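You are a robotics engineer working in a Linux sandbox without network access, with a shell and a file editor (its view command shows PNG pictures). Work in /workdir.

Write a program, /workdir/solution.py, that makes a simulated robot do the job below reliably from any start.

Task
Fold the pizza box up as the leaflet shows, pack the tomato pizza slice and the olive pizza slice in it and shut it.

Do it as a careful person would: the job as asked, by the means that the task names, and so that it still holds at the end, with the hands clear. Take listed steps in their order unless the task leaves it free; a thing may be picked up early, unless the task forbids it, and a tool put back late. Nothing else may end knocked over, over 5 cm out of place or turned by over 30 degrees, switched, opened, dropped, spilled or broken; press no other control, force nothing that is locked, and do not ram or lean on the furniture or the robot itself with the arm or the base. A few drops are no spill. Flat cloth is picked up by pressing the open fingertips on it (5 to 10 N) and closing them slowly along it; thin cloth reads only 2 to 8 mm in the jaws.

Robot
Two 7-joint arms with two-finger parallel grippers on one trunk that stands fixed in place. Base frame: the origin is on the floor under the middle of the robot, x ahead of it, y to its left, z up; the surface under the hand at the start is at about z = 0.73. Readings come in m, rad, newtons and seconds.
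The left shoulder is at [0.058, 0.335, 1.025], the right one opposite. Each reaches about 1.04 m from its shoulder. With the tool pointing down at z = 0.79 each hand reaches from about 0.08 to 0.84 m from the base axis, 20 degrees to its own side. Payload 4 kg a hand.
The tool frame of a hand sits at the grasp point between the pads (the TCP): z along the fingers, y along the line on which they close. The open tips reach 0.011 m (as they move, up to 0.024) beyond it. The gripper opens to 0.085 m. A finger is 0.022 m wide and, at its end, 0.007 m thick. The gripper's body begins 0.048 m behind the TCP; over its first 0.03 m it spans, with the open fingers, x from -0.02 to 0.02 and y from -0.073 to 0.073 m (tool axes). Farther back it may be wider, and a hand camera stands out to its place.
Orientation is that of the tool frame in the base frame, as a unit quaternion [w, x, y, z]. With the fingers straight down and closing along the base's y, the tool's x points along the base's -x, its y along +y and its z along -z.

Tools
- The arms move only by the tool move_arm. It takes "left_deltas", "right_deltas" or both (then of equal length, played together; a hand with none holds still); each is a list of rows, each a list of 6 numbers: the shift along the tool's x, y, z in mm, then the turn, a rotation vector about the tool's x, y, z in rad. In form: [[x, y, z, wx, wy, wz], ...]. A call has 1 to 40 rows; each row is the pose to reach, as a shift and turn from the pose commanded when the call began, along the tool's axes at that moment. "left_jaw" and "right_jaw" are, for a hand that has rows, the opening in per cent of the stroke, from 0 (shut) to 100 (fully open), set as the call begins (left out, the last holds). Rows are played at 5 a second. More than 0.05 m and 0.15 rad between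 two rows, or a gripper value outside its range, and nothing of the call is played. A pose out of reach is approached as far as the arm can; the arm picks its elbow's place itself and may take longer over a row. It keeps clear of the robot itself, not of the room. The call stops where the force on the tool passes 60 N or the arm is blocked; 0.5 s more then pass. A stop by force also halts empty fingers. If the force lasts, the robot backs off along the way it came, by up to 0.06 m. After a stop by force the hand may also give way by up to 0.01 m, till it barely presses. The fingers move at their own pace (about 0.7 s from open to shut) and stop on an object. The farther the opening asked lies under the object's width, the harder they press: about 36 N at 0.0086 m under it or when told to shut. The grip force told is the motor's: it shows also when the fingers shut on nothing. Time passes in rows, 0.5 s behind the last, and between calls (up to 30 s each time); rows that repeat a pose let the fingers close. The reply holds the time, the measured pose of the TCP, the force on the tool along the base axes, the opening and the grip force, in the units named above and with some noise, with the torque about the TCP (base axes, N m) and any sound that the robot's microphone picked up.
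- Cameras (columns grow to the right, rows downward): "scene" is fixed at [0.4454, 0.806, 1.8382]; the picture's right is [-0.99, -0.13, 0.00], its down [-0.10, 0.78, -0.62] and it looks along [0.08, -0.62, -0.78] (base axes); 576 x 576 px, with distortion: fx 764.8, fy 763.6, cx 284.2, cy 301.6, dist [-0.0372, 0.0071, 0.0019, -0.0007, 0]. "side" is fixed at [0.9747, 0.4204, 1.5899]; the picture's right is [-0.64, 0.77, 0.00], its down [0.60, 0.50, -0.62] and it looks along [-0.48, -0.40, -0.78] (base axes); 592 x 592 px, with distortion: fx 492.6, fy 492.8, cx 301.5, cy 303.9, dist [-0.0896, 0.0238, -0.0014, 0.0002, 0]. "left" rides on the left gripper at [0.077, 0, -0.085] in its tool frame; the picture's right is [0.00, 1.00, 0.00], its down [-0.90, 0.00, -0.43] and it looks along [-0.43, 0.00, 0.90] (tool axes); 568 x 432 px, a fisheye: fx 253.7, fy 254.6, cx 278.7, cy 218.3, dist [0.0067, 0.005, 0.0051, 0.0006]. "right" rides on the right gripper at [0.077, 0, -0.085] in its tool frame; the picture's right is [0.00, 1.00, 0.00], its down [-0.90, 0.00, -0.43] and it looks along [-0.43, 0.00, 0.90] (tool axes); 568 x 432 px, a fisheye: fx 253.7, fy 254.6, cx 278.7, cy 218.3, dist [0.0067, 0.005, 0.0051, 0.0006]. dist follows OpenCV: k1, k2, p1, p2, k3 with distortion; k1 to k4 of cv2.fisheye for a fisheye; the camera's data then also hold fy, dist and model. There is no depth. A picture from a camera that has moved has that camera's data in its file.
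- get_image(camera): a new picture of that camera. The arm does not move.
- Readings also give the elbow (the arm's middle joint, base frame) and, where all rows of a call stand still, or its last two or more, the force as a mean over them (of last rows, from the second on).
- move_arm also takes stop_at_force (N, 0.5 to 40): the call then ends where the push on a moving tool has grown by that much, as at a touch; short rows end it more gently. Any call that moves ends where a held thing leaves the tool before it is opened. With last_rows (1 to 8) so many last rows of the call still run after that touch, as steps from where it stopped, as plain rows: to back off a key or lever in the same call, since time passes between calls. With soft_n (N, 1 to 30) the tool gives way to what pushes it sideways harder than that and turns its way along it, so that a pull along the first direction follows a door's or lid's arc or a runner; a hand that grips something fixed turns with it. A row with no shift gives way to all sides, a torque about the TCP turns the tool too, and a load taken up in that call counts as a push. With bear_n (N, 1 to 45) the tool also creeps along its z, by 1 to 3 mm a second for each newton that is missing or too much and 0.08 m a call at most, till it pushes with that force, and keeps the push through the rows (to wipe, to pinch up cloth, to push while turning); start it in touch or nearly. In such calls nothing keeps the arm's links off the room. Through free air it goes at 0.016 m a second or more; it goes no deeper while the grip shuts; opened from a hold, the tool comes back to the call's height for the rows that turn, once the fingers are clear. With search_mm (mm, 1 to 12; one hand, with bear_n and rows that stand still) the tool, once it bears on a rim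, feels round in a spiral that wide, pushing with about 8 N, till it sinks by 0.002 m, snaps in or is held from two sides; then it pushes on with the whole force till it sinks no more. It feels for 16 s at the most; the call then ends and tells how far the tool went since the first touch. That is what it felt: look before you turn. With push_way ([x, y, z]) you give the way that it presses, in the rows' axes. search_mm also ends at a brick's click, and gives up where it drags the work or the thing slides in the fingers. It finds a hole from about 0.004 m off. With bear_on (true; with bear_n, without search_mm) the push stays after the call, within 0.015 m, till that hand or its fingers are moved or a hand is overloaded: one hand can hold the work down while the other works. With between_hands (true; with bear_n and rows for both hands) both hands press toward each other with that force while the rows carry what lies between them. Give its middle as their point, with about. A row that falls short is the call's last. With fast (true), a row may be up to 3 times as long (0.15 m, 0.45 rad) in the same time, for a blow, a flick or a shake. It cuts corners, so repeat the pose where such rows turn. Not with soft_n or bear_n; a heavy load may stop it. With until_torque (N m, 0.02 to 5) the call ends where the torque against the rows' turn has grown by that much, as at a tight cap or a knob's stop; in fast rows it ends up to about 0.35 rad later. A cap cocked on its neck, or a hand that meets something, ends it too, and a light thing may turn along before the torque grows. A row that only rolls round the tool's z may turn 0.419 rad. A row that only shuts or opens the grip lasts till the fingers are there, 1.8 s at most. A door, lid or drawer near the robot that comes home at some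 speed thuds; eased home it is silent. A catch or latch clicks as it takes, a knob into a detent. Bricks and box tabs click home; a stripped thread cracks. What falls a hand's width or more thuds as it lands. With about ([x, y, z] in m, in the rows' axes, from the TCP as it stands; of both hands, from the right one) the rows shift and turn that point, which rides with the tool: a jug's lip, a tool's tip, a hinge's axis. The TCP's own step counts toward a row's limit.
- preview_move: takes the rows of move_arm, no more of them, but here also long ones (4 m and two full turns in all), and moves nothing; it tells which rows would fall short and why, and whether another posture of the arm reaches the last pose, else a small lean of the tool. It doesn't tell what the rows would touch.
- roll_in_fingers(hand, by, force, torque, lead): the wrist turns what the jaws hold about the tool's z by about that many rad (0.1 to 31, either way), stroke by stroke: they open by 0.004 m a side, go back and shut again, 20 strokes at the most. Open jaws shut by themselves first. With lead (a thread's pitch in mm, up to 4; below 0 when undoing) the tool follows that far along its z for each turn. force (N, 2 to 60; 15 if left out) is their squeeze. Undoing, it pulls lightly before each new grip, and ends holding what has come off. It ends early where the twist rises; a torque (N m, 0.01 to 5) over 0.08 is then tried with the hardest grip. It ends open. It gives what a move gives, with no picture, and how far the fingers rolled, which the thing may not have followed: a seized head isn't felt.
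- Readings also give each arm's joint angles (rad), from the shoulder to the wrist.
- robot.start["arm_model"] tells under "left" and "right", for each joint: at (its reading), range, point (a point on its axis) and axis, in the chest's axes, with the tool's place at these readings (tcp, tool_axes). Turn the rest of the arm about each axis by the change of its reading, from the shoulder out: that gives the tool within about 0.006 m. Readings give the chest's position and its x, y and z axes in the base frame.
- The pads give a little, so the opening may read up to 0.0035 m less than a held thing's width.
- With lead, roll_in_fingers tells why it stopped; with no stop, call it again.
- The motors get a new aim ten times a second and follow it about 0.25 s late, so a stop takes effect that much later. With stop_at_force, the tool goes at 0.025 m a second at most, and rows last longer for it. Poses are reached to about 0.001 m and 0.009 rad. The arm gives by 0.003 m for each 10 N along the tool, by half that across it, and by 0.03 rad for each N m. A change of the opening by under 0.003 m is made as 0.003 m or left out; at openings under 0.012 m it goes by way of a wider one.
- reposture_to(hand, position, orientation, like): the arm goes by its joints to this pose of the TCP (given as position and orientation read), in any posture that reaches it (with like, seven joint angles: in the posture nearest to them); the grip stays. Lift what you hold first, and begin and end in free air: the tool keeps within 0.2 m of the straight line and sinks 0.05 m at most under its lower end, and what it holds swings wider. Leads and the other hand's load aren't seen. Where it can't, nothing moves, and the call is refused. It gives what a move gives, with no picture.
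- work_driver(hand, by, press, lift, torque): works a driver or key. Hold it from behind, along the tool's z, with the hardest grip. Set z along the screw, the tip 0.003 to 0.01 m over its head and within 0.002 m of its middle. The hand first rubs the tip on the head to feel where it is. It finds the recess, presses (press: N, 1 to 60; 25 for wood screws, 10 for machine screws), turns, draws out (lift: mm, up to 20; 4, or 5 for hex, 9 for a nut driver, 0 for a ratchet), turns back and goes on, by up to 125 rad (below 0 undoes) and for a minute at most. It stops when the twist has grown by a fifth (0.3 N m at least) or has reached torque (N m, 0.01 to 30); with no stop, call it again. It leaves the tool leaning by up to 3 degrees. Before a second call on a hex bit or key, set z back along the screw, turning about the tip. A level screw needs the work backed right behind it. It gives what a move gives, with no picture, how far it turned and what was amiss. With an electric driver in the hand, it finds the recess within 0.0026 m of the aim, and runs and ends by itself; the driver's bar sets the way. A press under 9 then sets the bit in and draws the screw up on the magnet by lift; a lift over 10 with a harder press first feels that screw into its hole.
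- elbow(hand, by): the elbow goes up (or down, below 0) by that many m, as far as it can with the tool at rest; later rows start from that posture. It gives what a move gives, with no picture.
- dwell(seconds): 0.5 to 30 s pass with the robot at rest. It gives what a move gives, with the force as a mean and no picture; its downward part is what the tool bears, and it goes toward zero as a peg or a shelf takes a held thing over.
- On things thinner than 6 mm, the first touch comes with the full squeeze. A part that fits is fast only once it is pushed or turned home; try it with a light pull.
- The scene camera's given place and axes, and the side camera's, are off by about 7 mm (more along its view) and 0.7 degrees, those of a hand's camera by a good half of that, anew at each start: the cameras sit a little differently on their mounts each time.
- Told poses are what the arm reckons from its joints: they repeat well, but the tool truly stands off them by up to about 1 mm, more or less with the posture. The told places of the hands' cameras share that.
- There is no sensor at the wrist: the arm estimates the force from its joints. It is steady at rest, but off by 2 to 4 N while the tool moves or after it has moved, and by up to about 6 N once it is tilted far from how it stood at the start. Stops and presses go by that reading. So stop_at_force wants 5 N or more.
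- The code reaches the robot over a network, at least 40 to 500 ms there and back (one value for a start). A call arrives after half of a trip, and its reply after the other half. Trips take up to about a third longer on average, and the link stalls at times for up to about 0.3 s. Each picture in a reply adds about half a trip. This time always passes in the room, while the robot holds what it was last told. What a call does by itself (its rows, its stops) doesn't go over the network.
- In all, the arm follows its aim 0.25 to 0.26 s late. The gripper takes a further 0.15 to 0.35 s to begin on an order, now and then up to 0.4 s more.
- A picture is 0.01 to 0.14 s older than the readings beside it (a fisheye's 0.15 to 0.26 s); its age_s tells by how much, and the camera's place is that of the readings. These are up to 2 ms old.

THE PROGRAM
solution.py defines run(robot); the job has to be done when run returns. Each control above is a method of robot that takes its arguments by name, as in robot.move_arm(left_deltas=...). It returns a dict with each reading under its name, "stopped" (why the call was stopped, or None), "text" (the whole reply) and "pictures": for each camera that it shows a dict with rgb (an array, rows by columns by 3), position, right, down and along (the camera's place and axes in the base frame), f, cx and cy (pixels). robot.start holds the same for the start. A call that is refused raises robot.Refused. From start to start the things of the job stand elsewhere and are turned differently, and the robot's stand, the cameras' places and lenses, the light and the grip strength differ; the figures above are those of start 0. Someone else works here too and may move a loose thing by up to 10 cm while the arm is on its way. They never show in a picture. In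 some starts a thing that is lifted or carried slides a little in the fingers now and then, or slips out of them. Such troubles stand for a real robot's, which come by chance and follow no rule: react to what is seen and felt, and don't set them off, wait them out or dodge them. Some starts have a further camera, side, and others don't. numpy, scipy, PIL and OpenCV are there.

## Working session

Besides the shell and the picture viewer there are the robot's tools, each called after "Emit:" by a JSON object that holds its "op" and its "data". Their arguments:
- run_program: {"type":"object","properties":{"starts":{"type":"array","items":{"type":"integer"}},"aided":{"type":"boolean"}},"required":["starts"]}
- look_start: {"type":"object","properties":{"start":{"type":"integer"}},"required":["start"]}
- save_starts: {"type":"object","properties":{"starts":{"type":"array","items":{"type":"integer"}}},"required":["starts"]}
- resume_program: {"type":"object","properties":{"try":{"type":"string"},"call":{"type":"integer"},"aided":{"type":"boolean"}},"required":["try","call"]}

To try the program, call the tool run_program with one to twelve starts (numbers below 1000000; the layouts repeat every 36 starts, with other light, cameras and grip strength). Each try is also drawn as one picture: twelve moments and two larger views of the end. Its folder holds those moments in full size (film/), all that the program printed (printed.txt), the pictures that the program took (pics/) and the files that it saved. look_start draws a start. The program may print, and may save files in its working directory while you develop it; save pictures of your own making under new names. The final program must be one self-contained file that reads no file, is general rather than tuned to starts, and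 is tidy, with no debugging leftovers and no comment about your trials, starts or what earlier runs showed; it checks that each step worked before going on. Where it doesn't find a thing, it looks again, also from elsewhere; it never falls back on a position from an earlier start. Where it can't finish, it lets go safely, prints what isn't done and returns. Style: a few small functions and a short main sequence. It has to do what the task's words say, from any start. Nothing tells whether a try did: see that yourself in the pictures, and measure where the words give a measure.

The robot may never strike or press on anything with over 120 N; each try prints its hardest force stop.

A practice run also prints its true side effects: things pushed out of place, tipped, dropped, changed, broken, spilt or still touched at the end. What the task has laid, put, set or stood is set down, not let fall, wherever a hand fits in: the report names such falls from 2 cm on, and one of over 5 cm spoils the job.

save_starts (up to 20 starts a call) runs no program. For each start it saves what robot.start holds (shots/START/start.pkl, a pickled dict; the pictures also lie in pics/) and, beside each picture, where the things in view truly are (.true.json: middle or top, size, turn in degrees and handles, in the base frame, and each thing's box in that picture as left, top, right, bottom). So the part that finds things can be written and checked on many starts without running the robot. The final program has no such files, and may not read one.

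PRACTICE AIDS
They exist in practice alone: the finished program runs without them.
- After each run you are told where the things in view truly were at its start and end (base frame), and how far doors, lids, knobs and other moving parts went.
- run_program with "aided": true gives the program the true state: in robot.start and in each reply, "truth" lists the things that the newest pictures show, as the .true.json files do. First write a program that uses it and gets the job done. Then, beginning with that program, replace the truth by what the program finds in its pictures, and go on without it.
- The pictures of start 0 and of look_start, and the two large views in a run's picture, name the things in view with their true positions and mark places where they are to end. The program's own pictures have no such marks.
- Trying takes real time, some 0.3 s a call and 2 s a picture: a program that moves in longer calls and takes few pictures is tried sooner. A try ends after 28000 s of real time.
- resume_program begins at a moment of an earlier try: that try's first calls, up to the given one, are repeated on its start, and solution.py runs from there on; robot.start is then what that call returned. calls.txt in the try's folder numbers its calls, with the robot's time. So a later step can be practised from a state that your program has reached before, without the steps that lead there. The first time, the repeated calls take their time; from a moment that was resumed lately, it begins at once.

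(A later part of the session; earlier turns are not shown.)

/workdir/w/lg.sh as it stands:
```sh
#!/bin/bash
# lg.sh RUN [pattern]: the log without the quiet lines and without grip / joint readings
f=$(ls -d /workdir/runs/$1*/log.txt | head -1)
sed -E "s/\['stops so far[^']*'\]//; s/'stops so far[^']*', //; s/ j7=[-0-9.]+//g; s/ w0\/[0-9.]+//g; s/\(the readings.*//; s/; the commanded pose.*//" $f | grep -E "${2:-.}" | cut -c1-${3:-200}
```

```bash
cd /workdir; w/lg.sh 053 . 150 | sed -E 's/ (tomato|olive)\[[^]]*\]?//g' | tail -n +4; w/lg.sh 054 . 150 | grep -vE "look\.(lift|travel)|hold\.(travel|bear)|\.hold |seat\.go|rise\.go"
```

```text
 308 t648 shut.lift_lid l F[1, -2, -1] w36/0.4 flap=75 
 309 t652 lift_lid.pinch l F[1, -2, 0] w2/35.3 flap=100 
 310 t656 shut.lift_lid l F[1, 1, -1] w2/35.2 bwall=21 lid=28 flap=78 box[344, 1, 741, 179, 6] 
 311 t658 lift_lid.travel r F[0, 1, 0] w80/0.1 bwall=26 lid=23 fbear=84 
 312 t660 shut.lift_lid r F[1, 0, 0] w80/0.0 bwall=39 lid=15 nbear=86 fbear=86 box[345, -8, 734, 179, 2] 
 313 t663 lift_lid.grip l F[0, 0, 1] w50/0.0 bwall=43 flap=66 box[344, -9, 731, 179, 0] 
 314 t664 shut.lift_lid l F[0, 0, 0] w50/0.0  
 315 t667 shut.travel l F[0, 1, 0]  
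 316 t670 shut l F[-1, 2, 1] box[344, -15, 731, 179, 0] 
 317 t675 shut r F[0, 1, 0] w80/0.3 bwall=90 lid=69 nbear=90 fbear=90 
 318 t677 shut l F[1, 0, 0]  
 319 t680 shut l F[0, 3, 2] bwall=88 lid=73 flap=108 
 320 t682 shut l F[0, 0, 2] r F[-1, -1, 4] w80/0.2 lid=80 flap=101 
 321 t683 shut l F[1, 0, 2] flap=95 
 322 t686 shut r F[0, 1, 2] w80/0.6 lid=93 flap=87 
 323 t691 shut.wait l F[1, 0, 1]  
 324 t694 shut r F[-1, -1, 0] w80/0.1  
 325 t695 look.lift l F[0, 0, 0] r F[2, 1, -1] w80/0.1  
 326 t699 look.travel l F[1, -2, -1] r F[0, 0, -1]  
*328 see lr [350.1 -14.9 178.6] err [ 5.8 -1.1 -0. ] 720 bwall 89/88 lid 96/93 flap 63/87 
 329 t732 wait l F[1, -2, -1]  
 330 t734 look.lift l F[0, -1, -1] r F[-1, 0, 0]  
 331 t735 look.travel l F[-1, 0, -1] r F[-1, 0, 0]  
*333 see lr [349.5 -14.5 178.7] err [ 5.2 -0.8  0.1] 728 bwall 89/88 lid 92/93 flap 63/87 
#END call 333 t735 {'fwall': 90, 'wtop': 91, 'iwall': 88, 'bwall': 88, 'lid': 93, 'flap': 87, 'nside': 89, 'nwing': 92, 'nbear': 90, 'nfear': 90, 'fsi
#STEP the near back ear call 75 t156
 80 t163 fold_ear r F[3, 1, 0]  
 81 t170 fold_ear r F[-1, 2, 0] nbear=81 
-85 see lr [ 400.8 -309.1  180.2] err [-0.4 -1.5 -0.1] 403 nbear 78/81 
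#STEP the far back ear call 85 t174
 90 t184 fold_ear r F[0, 0, 2]  
 91 t191 fold_ear r F[4, -1, 0] fbear=80 box[402, -310, 731, 180, 0] 
-95 see lr [ 401.6 -310.1  180.2] err [-0.2 -1.5 -0.1] 398 fbear 81/80 
#STEP the front wall call 95 t195
 100 t203 raise_front.straighten_sides l F[2, 0, 0]  
 101 t205 raise_front.straighten_sides l F[-3, 0, 2] nside=92 
 102 t206 raise_front.straighten_sides l F[2, 0, 0] nside=89 
 103 t209 raise_front.straighten_sides l F[2, 1, 0] leaflet[724, -328, 863, 257, 0] 
 104 t210 raise_front.straighten_sides l F[4, 0, -1] fside=92 
 105 t211 raise_front.straighten_sides l F[1, 0, 0]  
 106 t215 raise_front.travel l F[2, 0, 1]  
 113 t232 raise_front.go l F[1, -1, 2]  
 114 t241 raise_front.wait l F[1, -1, 1]  
 115 t245 raise_front.go l F[1, 0, -1]  
-119 see lr [ 402.1 -310.6  180.3] err [ 0.1 -1.  -0.2] 393 fwall 1/3 wtop 58/7 
 124 t257 raise_front.straighten_sides l F[2, 1, 2]  
 125 t259 raise_front.straighten_sides l F[-2, 2, 1]  
 126 t260 raise_front.straighten_sides l F[0, -1, 0]  
 127 t263 raise_front.straighten_sides l F[1, 0, 0]  
 128 t264 raise_front.straighten_sides l F[4, -1, 0]  
 129 t266 raise_front.straighten_sides l F[1, 0, 0]  
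 130 t269 raise_front.travel l F[0, 0, 1]  
 139 t287 raise_front.go l F[-1, 2, 16] fwall=91 wtop=39 iwall=63 nside=85 nfear=97 fside=85 ffear=97 
 140 t295 raise_front.wait l F[1, 0, 4] fwall=88 wtop=62 iwall=67 nfear=89 ffear=89 
 141 t299 raise_front.go l F[1, 0, 1] fwall=48 wtop=35 iwall=37 nfear=85 ffear=85 
-145 see lr [ 402.9 -311.3  180.4] err [-0.1 -1.1 -0.3] 484 fwall 47/48 wtop 58/35 iwall 8/37 
#STEP the inner wall call 145 t304
 150 t318 lock_front l F[2, -1, 0] w32/0.0  
 151 t321 lock_front l F[2, 1, 1] w32/1.0 fwall=84 nfear=89 ffear=89 
 152 t324 lock_front l F[1, 1, 1] w32/0.5 fwall=87 wtop=40 iwall=42 
 153 t325 lock_front l F[2, 1, 2] w32/0.4 wtop=49 iwall=50 
 154 t327 lock_front l F[1, 1, 2] w32/0.2 fwall=90 wtop=56 iwall=61 nfear=92 ffear=92 
 155 t328 lock_front l F[0, 0, 4] w32/1.1 wtop=64 iwall=69 
 156 t329 lock_front l F[0, 1, 3] w32/0.7 wtop=72 iwall=72 nside=88 fside=88 
 157 t330 lock_front l F[-1, 2, 5] w32/0.8 wtop=79 
!158 t333 lock_front l F[0, 2, -3] w18/2.5 wtop=84 iwall=82 nfear=90 ffear=90 ['stopped in row 6 (left hand): the held thing left the tool
!159 t334 lock_front l F[-1, 3, 0] w18/1.8  ['stopped in row 1 (left hand): the held thing left the tool
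 160 t334 lock_front l F[-1, 2, 0] w19/2.3  
 161 t337 lock_front l F[-1, 2, -4] w6/18.1 wtop=74 iwall=107 
 162 t338 lock_front.lift r F[1, 2, 0]  
 163 t340 lock_front r F[2, 4, 1]  
!164 t342 lock_front.bear r F[-3, -3, 46] wtop=91 iwall=89 ['heard: click, click']
 165 t344 lock_front.grip l F[1, 2, 2] w8/1.0 wtop=97 iwall=84 
 166 t347 lock_front.wait l F[1, 2, 2] w8/1.7  
 167 t348 lock_front.lift r F[2, 1, -1]  
 168 t349 lock_front r F[0, 2, -1]  
 169 t352 lock_front.grip l F[2, 0, 1] w85/0.0  
 170 t353 lock_front l F[2, 0, 1] w85/0.0  
-174 see lr [ 403.6 -312.1  179.8] err [ 0.6 -0.9 -0.2] 459 fwall 90/90 
#END call 174 t360 {'fwall': 90, 'wtop': 95, 'iwall': 84, 'bwall': 0, 'lid': 0, 'nside': 90, 'nwing': 0, 'nbear': 81, 'nfear': 90, 'fside': 90, 'fwing
```

```bash
cd /workdir; w/lg.sh 054 . 150 | grep -E "^.(10[6-9]|11[0-3]|13[0-9]) "; for s in 55 39 40; do w/lg.sh 052_start$s . 120 | awk '/STEP the front wall/{p=1} /STEP the inner/{p=0} p' | grep -E "seat|rise"; echo; done; for s in 55 39 40; do w/lg.sh 052_start$s '#STEP|^[a-zA-Z]' | sed -E 's/#STEP (the )?//; s/ t[0-9]+$//' | tr '\n' ';'; echo; done
```

```text
 106 t215 raise_front.travel l F[2, 0, 1]  
 107 t217 seat.go l F[0, 0, 2] board[437, 73, 736, 327, 0] 
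 108 t218 seat.go l F[-2, 14, 12]  
 109 t221 rise.go l F[0, 13, 3] wtop=9 iwall=10 
 110 t222 seat.go l F[1, 0, 1] wtop=0 iwall=0 
 111 t223 seat.go l F[0, 13, 9]  
 112 t228 rise.go l F[2, 0, -1] fwall=3 wtop=7 fside=89 
 113 t232 raise_front.go l F[1, -1, 2]  
 130 t269 raise_front.travel l F[0, 0, 1]  
 131 t270 seat.go l F[1, 0, 1]  
 132 t272 seat.go l F[0, 10, 8] fwall=-0 wtop=10 iwall=4 
 133 t273 seat.go l F[0, 14, 10]  
 134 t275 rise.go l F[2, 6, 2] wtop=23 iwall=13 
 135 t276 seat.go l F[1, 1, 0] fwall=6 wtop=10 iwall=4 
 136 t278 seat.go l F[1, 9, 8] fwall=2 wtop=15 iwall=8 
 137 t278 seat.go l F[1, 13, 9]  
 138 t282 rise.go l F[1, 2, 1] fwall=36 wtop=21 iwall=11 
 139 t287 raise_front.go l F[-1, 2, 16] fwall=91 wtop=39 iwall=63 nside=85 nfear=97 fside=85 ffear=97 
 115 t263 seat.go l F[1, -1, 0]  
 116 t265 seat.go l F[0, 15, 9]  
 117 t268 rise.go l F[0, 11, 2] wtop=10 iwall=10 
 118 t269 seat.go l F[-2, -1, 3] wtop=0 iwall=0 
 119 t271 seat.go l F[-4, 13, 8]  
 120 t275 rise.go l F[1, 2, 0] fwall=25 wtop=27 iwall=16 

 111 t229 seat.go l F[0, 0, 1]  
 112 t231 seat.go l F[1, 14, 8]  
 113 t233 rise.go l F[1, 13, 4] wtop=11 iwall=12 
 114 t234 seat.go l F[0, 1, 1] wtop=0 iwall=0 
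 115 t236 seat.go l F[-1, 14, 7]  
 116 t239 rise.go l F[0, 2, 0] fwall=24 wtop=27 iwall=17 

 108 t248 seat.go l F[0, 1, 1]  
 109 t250 seat.go l F[1, 17, 13]  
 110 t252 rise.go l F[1, 15, 4] wtop=10 iwall=11 
 111 t254 seat.go l F[0, 1, 1] wtop=0 iwall=0 
 112 t256 seat.go l F[0, 15, 10]  
 113 t259 rise.go l F[1, 3, 1] fwall=24 wtop=26 iwall=21 

laying out the blank call 9;near side call 25;far side call 43;near front ear call 62;far front ear call 73;near back ear call 84;far back ear call 97;front wall call 110;inner wall call 127;back wall call 154;near wing call 194;the near wing: the edge does not come up;far wing call 234;flap call 261;packing the slices call 275;shutting the lid call 316;
laying out the blank call 9;laying out the blank: the right hand cannot reach;near side call 17;far side call 39;near front ear call 58;far front ear call 69;near back ear call 80;far back ear call 93;front wall call 106;inner wall call 123;back wall call 150;near wing call 190;far wing call 208;flap call 235;the flap: the edge does not come up;packing the slices call 283;shutting the lid call 305;
laying out the blank call 9;near side call 17;far side call 36;near front ear call 55;far front ear call 66;near back ear call 77;far back ear call 90;front wall call 103;inner wall call 120;back wall call 147;near wing call 187;far wing call 205;flap call 232;packing the slices call 246;packing the slices: the slice is not in the jaws;shutting the lid call 310;
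```

```bash
cd /workdir; w/lg.sh 052_start55 . 130 | awk '/STEP the near wing/{p=1} /STEP the far wing/{p=0} p' | grep -v "look\.\(lift\|travel\)"; w/lg.sh 052_start39 . 130 | awk '/STEP the flap/{p=1} /STEP packing/{p=0} p' | grep -v "look\.\(lift\|travel\)"
```

```text
#STEP the near wing call 194 t458
 195 t463 hold.travel l F[0, -2, 0] r F[-1, 0, 2]  
 197 t466 fold_wing.hold r F[-2, 0, 1] flap=35 
 198 t468 hold.bear r F[-4, 0, 29] lid=0 
 199 t470 seat.go l F[0, -2, -1]  
 200 t472 seat.go l F[-10, 0, 3]  
 201 t473 seat.go l F[-9, 2, 4]  
 202 t476 rise.go l F[-2, -1, 0]  
 203 t477 seat.go l F[-2, -1, 1]  
 204 t479 seat.go l F[-11, 2, 2]  
 205 t482 rise.go l F[1, 0, 0]  
 206 t483 seat.go l F[-1, 0, 0]  
 207 t485 seat.go l F[-10, 0, 4]  
 208 t488 rise.go l F[0, -2, -2]  
 209 t490 seat.go l F[0, -1, 2]  
 210 t491 seat.go l F[-9, 1, 3]  
 211 t494 rise.go l F[-1, 0, 0] box[360, -122, 731, 180, 0] 
the near wing: the edge does not come up
-215 see lr [ 361.2 -121.8  179.7] err [1.4 0.6 0.1] 510 nwing -1/0 
 216 t505 hold.travel l F[-1, 1, 1] r F[-2, -1, 2]  
 218 t508 fold_wing.hold r F[-1, 0, 2]  
 219 t510 hold.bear r F[-3, 0, 28]  
 220 t512 seat.go l F[0, 1, 1]  
 221 t514 seat.go l F[-12, 3, 6]  
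 222 t515 seat.go l F[-11, 2, 7]  
 223 t518 rise.go l F[-8, 0, -2] nwing=16 
 224 t520 seat.go l F[-1, -2, -1] nwing=1 
 225 t521 seat.go l F[-9, 0, 4] box[363, -122, 731, 179, 0] 
 226 t524 rise.go l F[-8, -1, -1] nwing=19 
 227 t525 rise.go l F[-9, -1, 4] nwing=38 
 228 t528 fold.go l F[-3, -2, 4] nwing=157 
 229 t539 fold.wait l F[-3, -1, 4]  
 230 t542 fold.go l F[-1, -2, 0] nwing=94 
-234 see lr [ 365.1 -121.2  179.2] err [ 1.1  0.8 -0.2] 490 nwing 94/94 
#STEP the flap call 235 t498
 236 t504 hold.travel l F[-1, 1, 0] r F[-1, 1, 2]  
 238 t506 fold_flap.hold l F[2, 0, 0]  
 239 t508 hold.bear l F[-3, 10, 30]  
 240 t510 fold.go r F[-2, 1, 2]  
 241 t511 rise.go r F[-1, 0, -1] flap=51 
 242 t512 rise.go r F[-2, -1, -2] flap=62 
 243 t515 fold.go r F[-1, -1, 1] flap=122 
 244 t525 fold.wait l F[-2, 8, 30]  
 245 t529 fold.go r F[0, 0, 0] flap=65 
-249 see lr [344.2 -12.2 179.2] err [2.4 1.1 0. ] 527 flap 9/65 
 250 t539 hold.travel l F[0, 2, 0] r F[0, 2, 1]  
 252 t541 fold_flap.hold l F[0, 0, 1]  
 253 t543 hold.bear l F[-3, 9, 31]  
 254 t545 seat.go r F[-1, 2, 0]  
 255 t546 seat.go r F[0, -3, 5]  
 256 t549 rise.go r F[-2, 2, 0]  
 257 t550 seat.go r F[-1, 0, 1]  
 258 t552 seat.go r F[-2, -2, 6]  
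 259 t554 rise.go r F[0, 1, -2]  
 260 t556 seat.go r F[-2, 0, 0]  
 261 t557 seat.go r F[-1, -4, 6]  
 262 t560 rise.go r F[-1, 0, -1]  
 263 t561 seat.go r F[-1, 2, -1]  
 264 t562 seat.go r F[0, -3, 5]  
 265 t565 rise.go r F[-1, 0, -1]  
the flap: the edge does not come up
*269 see lr [345.2 -14.4 179.2] err [2.9 0.2 0.1] 551 flap 63/65 
 270 t575 hold.travel l F[0, 0, 2] r F[1, 0, 0]  
 272 t577 fold_flap.hold l F[1, 1, 1]  
 273 t578 hold.bear l F[-3, 11, 30] box[343, -16, 731, 179, 0] 
 274 t580 fold.go r F[1, 1, 1]  
 275 t582 rise.go r F[0, 0, 0]  
 276 t584 rise.go r F[1, 0, -1]  
 277 t586 fold.go r F[0, -2, 0] flap=121 
 278 t597 fold.wait l F[-2, 10, 30]  
 279 t599 fold.go r F[-1, 2, 0] flap=65 
*283 see lr [345.6 -15.5 179. ] err [ 2.9  0.1 -0. ] 560 flap 63/65 
```

```bash
cd /workdir; w/lg.sh 052_start40 . 190 | awk '/STEP packing/{p=1} /STEP shutt/{p=0} p' | grep -v "slices_seen" | head -24; cat runs/052_start40/printed.txt | tail -5; w/lg.sh 052_start39 . 260 | sed -n '10,19p'
```

```text
#STEP packing the slices call 246 t592
-  slices []
-  slices [([316.0, 288.0, 63.0], 1.39), ([393.0, 250.0, 66.0], 1.23)]
-  slices [([316.0, 289.0, 62.0], 1.54), ([394.0, 250.0, 66.0], 1.32)]
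 256 t612 pick.travel l F[0, 2, 2] w70/0.0  
 257 t614 pack.pick l F[0, -1, 1] w70/0.1  
!258 t616 pack.pick l F[-1, 2, 4] w70/0.4  ["stopped in row 8 (left hand): the force on the tool changed by as much as was asked
 259 t618 pack.pick l F[0, 0, 0] w70/0.1  
 260 t621 pick.grip l F[0, 0, 2] w49/2.0  
!261 t624 pick.lift l F[-1, 1, 0] w49/0.0  ['stopped in row 5 (left hand): the held thing left the tool
 262 t625 pick.lift l F[0, 0, 0] w48/0.1  
 263 t629 put.travel l F[0, -1, 1] w48/0.0  
 264 t632 put.grip l F[0, -1, 1] w44/0.0  
packing the slices: the slice is not in the jaws
 265 t634 let_go.grip l F[0, -1, 1] w64/0.0  
 266 t635 look.lift l F[1, 0, 0] w64/0.0 r F[-1, 0, -1]  
 267 t638 look.travel l F[0, 1, 1] r F[-2, 0, 0]  
-269 see lr [312.2 -14.7 179.7] err [ 1.4 -0.4 -0. ] 616 
-  slices []
-  slices [([316.0, 289.0, 63.0], 1.39), ([393.0, 250.0, 66.0], 1.23)]
-  slices [([316.0, 290.0, 63.0], 1.54), ([394.0, 250.0, 66.0], 1.32)]
 279 t657 pick.travel l F[0, 1, 2] w70/0.0  
 280 t658 pack.pick l F[-1, 1, 1] w70/0.0  
!281 t661 pack.pick l F[0, 0, 9] w68/5.7  ["stopped in row 9 (left hand): the force on the tool changed by as much as was asked
#STEP laying out the blank call 9 t25
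 10 t29 drag.travel l F[1, 0, 0] r F[0, 1, 0]  
 11 t30 lay_out.drag l F[1, 0, 2] r F[-2, 0, 1]  
 12 t31 lay_out.drag l F[-2, 0, 13] r F[-4, 0, 15]  
!13 t36 lay_out.drag l F[1, 6, 10] r F[6, -1, 18] box[403, -52, 731, 182, 0] ['right hand out of reach, approached as far as the arm can: row 20 (row 20: joint 4 at its end (1 is at the shoulder); short by 0.005 m and 0.0 rad)']
laying out the blank: the right hand cannot reach
 14 t37 look.lift l F[0, 1, 1] r F[-2, 1, 0]  
 15 t40 look.travel l F[0, 1, 0] r F[-2, 0, 0]  
-17 see lr [402.4 -53.3 181.6] err [ 0.7 -0.9  0. ] 376 
#STEP the near side call 17 t40
```

```bash
cd /workdir; wc -l p/*.py; cat p/a_geo.py p/d_arm.py
```

```text
  116 p/a_geo.py
  187 p/b_vis.py
   57 p/c_vis.py
  128 p/d_arm.py
  105 p/e_job.py
  439 p/f_steps.py
 1032 total
"""Fold a pizza box, pack two slices in it and shut it.

Lengths are in mm, angles in degrees, poses are 4 x 4 matrices. The box frame has its origin on
the table under the middle of the base, Y toward the lid and Z up. The box is folded with its
lid to the robot's right, so that X points at the robot.
"""
import re
from collections import namedtuple
from functools import partial

import cv2
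import numpy as np
from scipy.optimize import least_squares
from scipy.spatial.transform import Rotation

TABLE, BENCH_END = 730.0, 450
HANDS = ("left", "right")
X, Y, Z = np.eye(3)


class Trouble(Exception):
    """A step cannot go on as planned."""


# ---------------------------------------------------------------- geometry

def sin(degrees):
    return np.sin(np.radians(degrees))


def cos(degrees):
    return np.cos(np.radians(degrees))


def wrap(degrees, lowest=-180, period=360):
    return (degrees - lowest) % period + lowest


def shift(offset):
    pose = np.eye(4)
    pose[:3, 3] = offset
    return pose


def turn(degrees):
    """The pose turned by a rotation vector."""
    pose = np.eye(4)
    pose[:3, :3] = cv2.Rodrigues(np.radians(degrees, dtype=float))[0]
    return pose


def turn_of(pose):
    return np.degrees(Rotation.from_matrix(pose[:3, :3]).as_rotvec())


def apply(pose, points):
    return np.asarray(points) @ pose[:3, :3].T + pose[:3, 3]


def on_table(x, y, yaw):
    return shift((x, y, TABLE)) @ turn(yaw * Z)


def finger(tip, camera=180, lean=0, gap=0):
    """The tool's pose with its finger ends at `tip`, its camera toward the azimuth `camera`,
    the hand leaning toward +Y by `lean` and the jaws open by `gap`."""
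    overhang = np.sqrt(57.15 ** 2 - (gap / 2 - 5.4) ** 2) - 32.4
    return shift(tip) @ turn(-lean * X) @ turn(camera * Z) @ turn(180 * X) @ shift(-overhang * Z)


# ---------------------------------------------------------------- the blank

Panel = namedtuple("Panel", "parent hinge outward outline")
BACK_HINGE, WALL, LID = 94.7, 52.0, 181.5


def strip(parent, y0, half0, y1, half1):
    """A panel that lies across the blank's middle line, hinged at y0."""
    outline = [(-half0, y0), (half0, y0), (half1, y1), (-half1, y1)]
    return Panel(parent, y0 * Y, np.sign(y1 - y0) * Y, np.array(outline, float))


def blank():
    panels = {"base": strip(None, -94.6, 91, BACK_HINGE, 91),
              "front wall": strip("base", -94.6, 90, -146.8, 90),
              "wall top": strip("front wall", -146.8, 89, -151.4, 89),
              "inner wall": strip("wall top", -151.4, 88, -201.5, 85),
              "back wall": strip("base", BACK_HINGE, 90, BACK_HINGE + WALL, 90),
              "lid": strip("back wall", BACK_HINGE + WALL, 87.3, 328.2, 87.3),
              "flap": strip("lid", 328.2, 82, 372.4, 71)}
    side = np.array([(91, -92.2), (142, -92.2), (142, 92.2), (91, 92.2)])
    ear = np.array([(92, 92.2), (140.7, 92.2), (140.7, 129), (131, 149.6), (92, 149.6)])
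    wing = np.array([(87.3, 151), (103, 159), (115, 171), (124, 186), (131, 203), (131, 305.5), (87.3, 324)])
    for name, s in (("near", 1), ("far", -1)):
        panels[f"{name} side"] = Panel("base", 91 * s * X, s * X, side * (s, 1))
        panels[f"{name} wing"] = Panel("lid", 87.3 * s * X, s * X, wing * (s, 1))
        for end, t in (("back", 1), ("front", -1)):
            panels[f"{name} {end} ear"] = Panel(f"{name} side", 92.2 * t * Y, t * Y, ear * (s, t) - (0, 1))
    return panels


PANELS = blank()


def folded(frame, angles):
    """The corners of every panel in the base frame, with the hinges at these angles."""
    poses, corners = {None: frame @ shift(0.75 * Z)}, []
    for name, panel in PANELS.items():
        poses[name] = poses[panel.parent]
        if angles.get(name):
            fold = turn(angles[name] * np.cross(panel.outward, Z))
            poses[name] = poses[name] @ shift(panel.hinge) @ fold @ shift(-panel.hinge)
        corners.append(panel.outline @ poses[name][:3, :2].T + poses[name][:3, 3])
    return corners


# ---------------------------------------------------------------- moving

LOWEST_AZIMUTH = {"left": 150, "right": -150}  # each wrist turns once round from here
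SHOULDERS = {"left": np.array([58, 335, 1025]), "right": np.array([58, -335, 1025])}
REACH, HAND = 705, 330  # from the shoulder to the wrist, and on to the tips
ELBOW_UP = [0.3, 0.3, 0.0, 1.55, 0.0, 1.35, -0.3]


def lean_and_azimuth(hand, pose):
    """How a hand leans from the vertical, as a rotation vector, and where its camera points."""
    axis = np.cross(-Z, pose[:3, 2])
    lean = axis / (np.linalg.norm(axis) + 1e-12) * np.degrees(np.arctan2(np.linalg.norm(axis), -pose[2, 2]))
    x, y = (turn(-lean) @ pose)[:2, 0]
    return np.r_[lean, wrap(np.degrees(np.arctan2(y, x)), LOWEST_AZIMUTH[hand])]


def overhead(hand, spot, height, camera=0):
    """An upright hand at this height over a spot of the table, or as near to it as the arm reaches."""
    shoulder = SHOULDERS[hand]
    way, reach = spot - shoulder[:2], np.sqrt(REACH ** 2 - (TABLE + height + HAND - shoulder[2]) ** 2)
    return finger((*shoulder[:2] + way * min(1, reach / np.linalg.norm(way)), TABLE + height), camera)


class Arms:
    """Leads the hands along paths of poses in the base frame."""

    def __init__(self, robot):
        self.robot, self.reading, self.clicks = robot, robot.start, 0
        self.aim = {hand: self.felt(hand) for hand in HANDS}

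    def felt(self, hand):
        pose = shift(1000 * np.array(self.reading[f"{hand}_position"]))
        pose[:3, :3] = Rotation.from_quat(np.roll(self.reading[f"{hand}_orientation"], -1)).as_matrix()
        return pose

    def gap(self, hand):
        return 1000 * self.reading[f"{hand}_gripper_width"]

    def rows(self, paths, speed, spin):
        rows, last = [], self.aim
        for poses in zip(*(np.reshape(path, (-1, 4, 4)) for path in paths.values())):
            steps = {hand: np.linalg.inv(last[hand]) @ pose for hand, pose in zip(paths, poses)}
            seconds = max(max(np.linalg.norm(step[:3, 3]) / speed, np.linalg.norm(turn_of(step)) / spin)
                          for step in steps.values())
            count = max(1, int(np.ceil(5 * seconds)))
            rows += [{hand: last[hand] @ shift(step[:3, 3] * k / count) @ turn(turn_of(step) * k / count)
                      for hand, step in steps.items()} for k in range(1, count + 1)]
            last = rows[-1]
        return rows

    def play(self, rows, gap, options):
        for hand in rows[0]:
            steps = [np.linalg.inv(self.aim[hand]) @ row[hand] for row in rows]
            options[f"{hand}_deltas"] = [[*step[:3, 3], *np.radians(turn_of(step))] for step in steps]
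            if gap is not None:
                options[f"{hand}_jaw"] = gap / 0.85
        self.reading = self.robot.move_arm(**options)
        self.clicks += sum(line.count("click") for line in self.reading["text"].split("\n") if "heard" in line)
        return self.reading["stopped"]

    def move(self, paths, speed=200, spin=38, gap=None, rest=0, pushing=False, **options):
        """Follow a pose or a list of poses with each hand named in `paths`; False if stopped at a touch.

        A hand that is `pushing` may lag behind its aim. One that is free and ends off its aim
        shows that the robot's own aim has shifted, as it does in bearing down."""
        rows = self.rows(paths, speed, spin)
        rows += rows[-1:] * rest
        while rows:
            batch, rows = rows[:40], rows[40:]
            stopped = self.play(batch, gap, dict(options))
            for hand, pose in batch[-1].items():
                miss = self.felt(hand)[:3, 3] - pose[:3, 3]
                short = f"{hand} hand out of reach" in self.reading["text"] and np.linalg.norm(miss) > 4
                self.aim[hand] = self.felt(hand) if stopped or short else \
                    shift(miss * (abs(miss) > 2) * (not pushing)) @ pose
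                stopped = stopped or short and f"the {hand} hand cannot reach"
            if stopped and "left the tool" in stopped:
                row = re.search(r"row (\d+)", stopped)
                rest_of_path = batch[int(row[1]) - 1 if row else -1:] + rows
                rows = self.rows({hand: [row[hand] for row in rest_of_path] for hand in paths}, 200, 40)
            elif stopped and "stop_at_force" in options:
                return False
            elif stopped:
                raise Trouble(stopped)
        return True

    def travel(self, goals, **options):
        """Go through free air, turning each wrist the way that its joint allows."""
        for last_try in (False, True):
            paths = {}
            for hand, goal in goals.items():
                ends = [np.r_[pose[:3, 3], lean_and_azimuth(hand, pose)] for pose in (self.aim[hand], goal)]
                paths[hand] = [shift(v[:3]) @ turn(v[3:6]) @ turn(v[6] * Z) @ turn(180 * X)
                               for v in np.linspace(*ends, 4)[1:]]
            try:
                return self.move(paths, **options)
            except Trouble as trouble:
                if last_try or "cannot reach" not in str(trouble):
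                    raise

    def lift(self, hands, height=120, speed=200):
        """Raise the hands straight up, so that their fingers end about this high over the table."""
        self.move({hand: shift(max(TABLE + height + 24 - self.aim[hand][2, 3], 0) * Z) @ self.aim[hand]
                   for hand in hands}, speed)

    def grip(self, hand, gap, rest=4):
        self.move({hand: self.aim[hand]}, gap=gap, rest=rest, pushing=True)

    def let_go(self):
        for hand in HANDS:
            if self.gap(hand) > 0.8:
                self.grip(hand, min(self.gap(hand) + 20, 85))

    def wait(self, seconds):
        self.reading = self.robot.dwell(seconds=seconds)

    def bear(self, hand, newtons=30):
        """Press straight down, and keep pressing until the hand is moved."""
        self.move({hand: self.aim[hand]}, rest=4, pushing=True,
                  bear_n=newtons, bear_on=True, push_way=list(-self.aim[hand][2, :3]))

    def reposture(self, hand, pose, like):
        quaternion = np.roll(Rotation.from_matrix(pose[:3, :3]).as_quat(), 1)
        self.reading = self.robot.reposture_to(hand=hand, position=list(pose[:3, 3] / 1000),
                                               orientation=list(quaternion), like=list(like))
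        self.aim[hand] = self.felt(hand)
```

```bash
cd /workdir; cat p/e_job.py; cat w/dbg.py; cat w/mk.py; cat w/lg.sh
```

```text
# ---------------------------------------------------------------- what is known of the table

FOLDS = (90, 100, 80, 70, 60, 50, 40, 30, 20, 0, -12, -24)


class Job:
    """The arms, the cameras and what has been seen of the box."""

    def __init__(self, robot):
        self.robot, self.arms = robot, Arms(robot)
        self.mounts, self.whites = dict.fromkeys(HANDS, np.zeros(6)), {}
        self.place, self.angles = np.array([450.0, -150, 180]), dict.fromkeys(PANELS, 0)
        self.edge, self.slices, self.clearance = None, [], 200

    @property
    def box(self):
        return on_table(*self.place)

    @property
    def board(self):
        """The y at which the board under the slices begins."""
        return min(apply(on_table(*piece.place), SLICE)[:, 1].min() for piece in self.slices) - 22

    def at(self, tip, camera=180, lean=0, gap=0):
        """A finger's pose, given in the box frame."""
        return self.box @ finger(tip, camera, lean, gap)

    def view(self, hand):
        picture = self.robot.get_image(camera=hand)["pictures"][hand]
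        if hand not in self.whites:
            self.whites[hand] = table_tint(picture)
        return View(hand, picture, self.mounts[hand], self.whites[hand])

    def locate(self, views, hinges=()):
        """The box's place, its angles and how many points of its rim are seen; a new place has to fit clearly better."""
        best = (self.place, self.angles, -20)
        found = search_box(views, self.place, self.angles, self.place[2] + np.arange(-40, 41, 4))
        for place, reaches in ((self.place, (9, 7, 6)), (found, (24, 16, 10, 6))):
            angles = dict(self.angles)
            for name in hinges:
                angles[name] = search_angle(views, place, angles, name, FOLDS)
            place, angles, _, misses = fit_box(views, place, angles, reaches)
            if (misses < 2).sum() > 1.1 * best[2] + 12:
                best = (place, angles, (misses < 2).sum())
        return best

    def see(self, hands, hinges=()):
        """Find the box and the angles of these hinges from where the hands are."""
        place, angles, seen = self.locate([self.view(hand) for hand in hands], hinges)
        if seen < 50 * len(hands):
            raise Trouble("the box is not seen")
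        self.place = place
        self.angles.update({name: angles[name] for name in hinges})

    def look(self, hinges=()):
        """Clear the box with both hands and see it from above; if that fails, from higher up."""
        for height in (self.clearance, 330):
            self.arms.lift(HANDS, height - 90)
            self.arms.travel({hand: overhead(hand, self.place[:2] + (-30, aside), height)
                              for hand, aside in zip(HANDS, (100, -200))}, gap=0)
            try:
                return self.see(HANDS, hinges)
            except Trouble:
                if height == 330:
                    raise

    def hold(self, holder, spot, lean, worker, hover, camera=180):
        """Press the card down at `spot` with one hand and bring the other to the pose `hover`, from where it looks."""
        above, on = (self.at((*spot, z), camera, lean) for z in (80, 5 + 7 * abs(sin(lean))))
        self.arms.travel({holder: above, worker: hover}, gap=0)
        self.confirm(worker)
        self.arms.move({holder: on}, 120)
        self.arms.bear(holder)

    def confirm(self, hand):
        """Make sure that the box still lies where it was seen."""
        place, _, seen = self.locate([self.view(hand)])
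        if seen > 35 and np.any(abs(place - self.place) > (12, 10, 4)):
            raise Trouble("the box has moved")

    def stretch(self, spot):
        """The lean toward its own side that the left hand needs to reach this spot of the box."""
        x, y, _ = apply(self.box, (*spot, 0)) - SHOULDERS["left"]
        return -np.degrees(np.arcsin(np.clip((-y - np.sqrt(max(REACH ** 2 - x ** 2, 0))) / HAND, 0, 0.6)))


def survey(job):
    """See the flat blank with the cameras turned both ways, which also tells how they sit on the hands."""
    arms, views = job.arms, []
    arms.move({hand: shift(40 * Z) @ arms.aim[hand] for hand in HANDS}, gap=0)
    for camera, x in ((180, 470), (0, None)):
        for hand, y in zip(HANDS, (130, -250)):
            like = job.robot.start[f"{hand}_joint angles"] if camera else ELBOW_UP
            arms.reposture(hand, finger((x or job.place[0] - 20, y, TABLE + 320), camera), like)
        views += [job.view(hand) for hand in HANDS]
        job.place = search_box(views[-2:], job.place, {}, range(0, 360, 4))
    job.place, _, job.mounts, misses = fit_box(views, job.place, {}, mounts=True)
    if len(misses) < 300 or np.mean(misses < 1.5) < 0.85:
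        raise Trouble("the views of the blank do not agree")
    job.edge = table_edge(views, job.place[1])
    job.slices = max((find_slices(view, (480, 100), 360) for view in views[::2]), key=len)
    if not job.slices:
        raise Trouble("the slices are not seen")




# ================================================================ practice harness (not part of the final program)
import builtins, pickle, traceback, time as _time
np.set_printoptions(precision=1, suppress=True, linewidth=220)
def print(*a):
    with open('log.txt', 'a') as f: builtins.print(*a, file=f)
SHORT = {'near side': 'right side', 'far side': 'left side', 'near wing': 'right lid wing', 'far wing': 'left lid wing', 'flap': 'lid flap',
         **{f'{a} {e} ear': f'{b} {e} ear' for a, b in (('near', 'right'), ('far', 'left')) for e in ('front', 'back')}}
abbr = lambda n: ''.join(w[0] if i < len(n.split()) - 1 else w[:4] for i, w in enumerate(n.split()))
class Spy:
    def __init__(s, robot):
        s.r, s.start, s.Refused, s.n, s.T, s.t, s.seen, s.fresh = robot, robot.start, robot.Refused, BASE, {}, 0, {}, set()
        s.note(robot.start)
    def note(s, r):
        t = r.get('truth')
        if t:
            for x in (t['things'] if isinstance(t, dict) else t): s.T[x['name']] = x; s.fresh.add(x['name'])
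        s.t = r.get('t', s.t)
    def angle(s, n): return s.T.get('pizza box ' + SHORT.get(n, n), {}).get('now')
    def changes(s):
        o = []
        for n in PANELS:
            a = s.angle(n)
            if a is not None and abs(a - s.seen.get(n, 0)) > 2.5: s.seen[n] = a; o.append('%s=%.0f' % (abbr(n), a))
        for n, t in s.T.items():
            if n in ('pizza box', 'tomato pizza slice', 'olive pizza slice', 'serving board', 'pizza box leaflet'):
                k = np.r_[np.array(t['centre']) * 1000, t['yaw'] % 360, t['tilt']]
                if n not in s.seen or abs(k - s.seen[n]).max() > 2.5: s.seen[n] = k; o.append('%s%s' % (n.split()[0 if 'slice' in n else -1], k.round().astype(int).tolist()))
        return ' '.join(o)
    def __getattr__(s, name):
        def call(**kw):
            r = getattr(s.r, name)(**kw); s.n += 1; s.note(r)
            if name != 'get_image':
                extra = [l[:170] for l in r['text'].split('\n') if l and not l.startswith(('stopped: no', 'stopped: None', 't:', 'left_', 'right_', 'chest', 'stops so far', 'left joints', 'right joints'))]
                who = [f.name for f in traceback.extract_stack()[:-1] if f.name not in ('play', 'move', 'run', 'attempt', '<module>', '_run', '_run_code', '_run_module_as_main', 'run_steps')][-2:]
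                hs = [h for h in HANDS if h + '_deltas' in kw] or [kw.get('hand', 'left')]
                print('%s%d t%.0f %s' % ('!' if extra else ' ', s.n, s.t, '.'.join(who)), *['%s F%s w%.0f/%.1f j7=%.1f' % (h[0], np.round(r[h + '_contact_force']).astype(int).tolist(), r[h + '_gripper_width'] * 1000, r[h + '_grasp_force'], r[h + '_joint angles'][6]) for h in hs], s.changes(), extra or '')
            return r
        return call
    def place(s):
        P = []; Q = []
        for n, q in ((' left side', (-91, 0)), (' right side', (91, 0)), (' front wall', (0, -94.6)), (' back wall', (0, 94.7)), (' lid flap', None), ('', (0, 0))):
            t = s.T.get('pizza box' + n)
            if t and q and 'pizza box' + n in s.fresh: P.append(t['pivot' if n else 'centre'][:2]); Q.append(q)
        if len(P) < 3: return None
        P = np.array(P) @ [1000, 1000j]; Q = np.array(Q) @ [1, 1j]
        r = ((P - P.mean()) * np.conj(Q - Q.mean())).sum(); r /= abs(r); c = P.mean() - r * Q.mean()
        return np.array([c.real, c.imag, np.degrees(np.angle(r)) % 360])
_see, _fit, _attempt, _survey, _find = Job.see, fit_box, attempt, survey, find_slices
LAST = {}; ONCE = True
def fit_box(*a, **k):
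    r = _fit(*a, **k); LAST['q'] = '%d/%d' % ((r[3] < 2).sum(), len(r[3])); return r
def state(job): return dict(place=job.place, angles=job.angles, mounts=job.mounts, whites=job.whites, edge=job.edge, slices=[tuple(p) for p in job.slices])
def report(job, tag, hinges=()):
    spy = job.robot; tr = spy.place()
    err = None if tr is None else np.r_[job.place[:2] - tr[:2], wrap(job.place[2] - tr[2])]
    off = ['%s %.0f/%.0f' % (abbr(n), a, spy.angle(n)) for n, a in job.angles.items() if spy.angle(n) is not None and (n in hinges or abs(a - spy.angle(n)) > 14 and not n.endswith(' ear'))]
    print('%s%d %s' % ('*' if err is not None and abs(err).max() > 2.5 else '-', spy.n, tag), job.place, 'err', err, LAST.get('q'), *off, spy.changes())
def see(job, hands, hinges=(), **k):
    spy = job.robot; spy.fresh.clear(); before = pickle.loads(pickle.dumps(state(job))); n = spy.n
    try: return _see(job, hands, hinges, **k)
    finally:
        report(job, 'see ' + ''.join(h[0] for h in hands), hinges)
        LOG.append(dict(n=n, hands=list(hands), hinges=list(hinges), before=before, truth=spy.place(), angles={a: spy.angle(a) for a in PANELS})); pickle.dump(LOG, open('sees.pkl', 'wb'))
Job.see = see; LOG = []
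_locate = Job.locate
def locate(job, views, hinges=()):
    if len(views) == 1: job.robot.fresh.clear()
    r = _locate(job, views, hinges); LAST['q'] = r[2]; d = r[0] - job.place
    if len(views) == 1 and (r[2] < 45 or np.any(abs(d) > (6, 6, 2))): print('*%d confirm' % job.robot.n, d, r[2])
    return r
Job.locate = locate
def find_slices(*a):
    r = _find(*a); print('-  slices', [(p.place.round().tolist(), round(float(p.redness), 2)) for p in r]); return r
def attempt(job, step):
    print('#STEP', step.name, 'call', job.robot.n, 't%.0f' % job.robot.t); pickle.dump(state(job), open('state_%d.pkl' % job.robot.n, 'wb'))
    if step.name.startswith('shut') and ONCE:
        step.action(job); job.look(step.wanted); job.arms.wait(30); job.look(step.wanted); return
    _attempt(job, step)
def survey(job):
    if STATE:
        job.__dict__.update(STATE); job.slices = [Slice(*p) for p in job.slices]; return
    _survey(job); report(job, 'survey'); print('-  edge', job.edge, 'board', job.board, job.mounts)
_run = run
def run(robot):
    global BASE, STATE
    if STATES:
        _, BASE, name, n, STATE = min(STATES, key=lambda s: abs(s[0] - robot.start["t"]))
        STEPS[:] = STEPS[[s.name for s in STEPS].index(name):][:n]
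    spy = Spy(robot)
    try: _run(spy)
    except Exception: print('!CRASH', traceback.format_exc())
    print('#END call', spy.n, 't%.0f' % spy.t, {abbr(n): round(spy.angle(n)) for n in PANELS if spy.angle(n) is not None})
"""mk.py [final] | [run:call[:steps] ...]: build solution.py"""
import sys,glob,pickle,re,numpy as np
src=''.join(open(f).read() for f in sorted(glob.glob('/workdir/p/*.py')))
a=sys.argv[1:]
if a!=['final']:
    states=[]
    for rc in a:
        run,call,n=(rc+':99').split(':')[:3]; d=glob.glob(f'/workdir/runs/{run}*')[0]
        m=re.search(r'#STEP (.*) call %s t(\d+)'%call,open(d+'/log.txt').read())
        states.append((float(m[2]),int(call),m[1],int(n),pickle.load(open(f'{d}/state_{call}.pkl','rb'))))
    np.set_printoptions(precision=5,linewidth=10**6)
    src+='\nfrom numpy import array\nSTATES=%r\nBASE,STATE=0,None\n'%(states,)+open('/workdir/w/dbg.py').read()
open('/workdir/solution.py','w').write(src); compile(src,'s','exec')
#!/bin/bash
# lg.sh RUN [pattern]: the log without the quiet lines and without grip / joint readings
f=$(ls -d /workdir/runs/$1*/log.txt | head -1)
sed -E "s/\['stops so far[^']*'\]//; s/'stops so far[^']*', //; s/ j7=[-0-9.]+//g; s/ w0\/[0-9.]+//g; s/\(the readings.*//; s/; the commanded pose.*//" $f | grep -E "${2:-.}" | cut -c1-${3:-200}
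```

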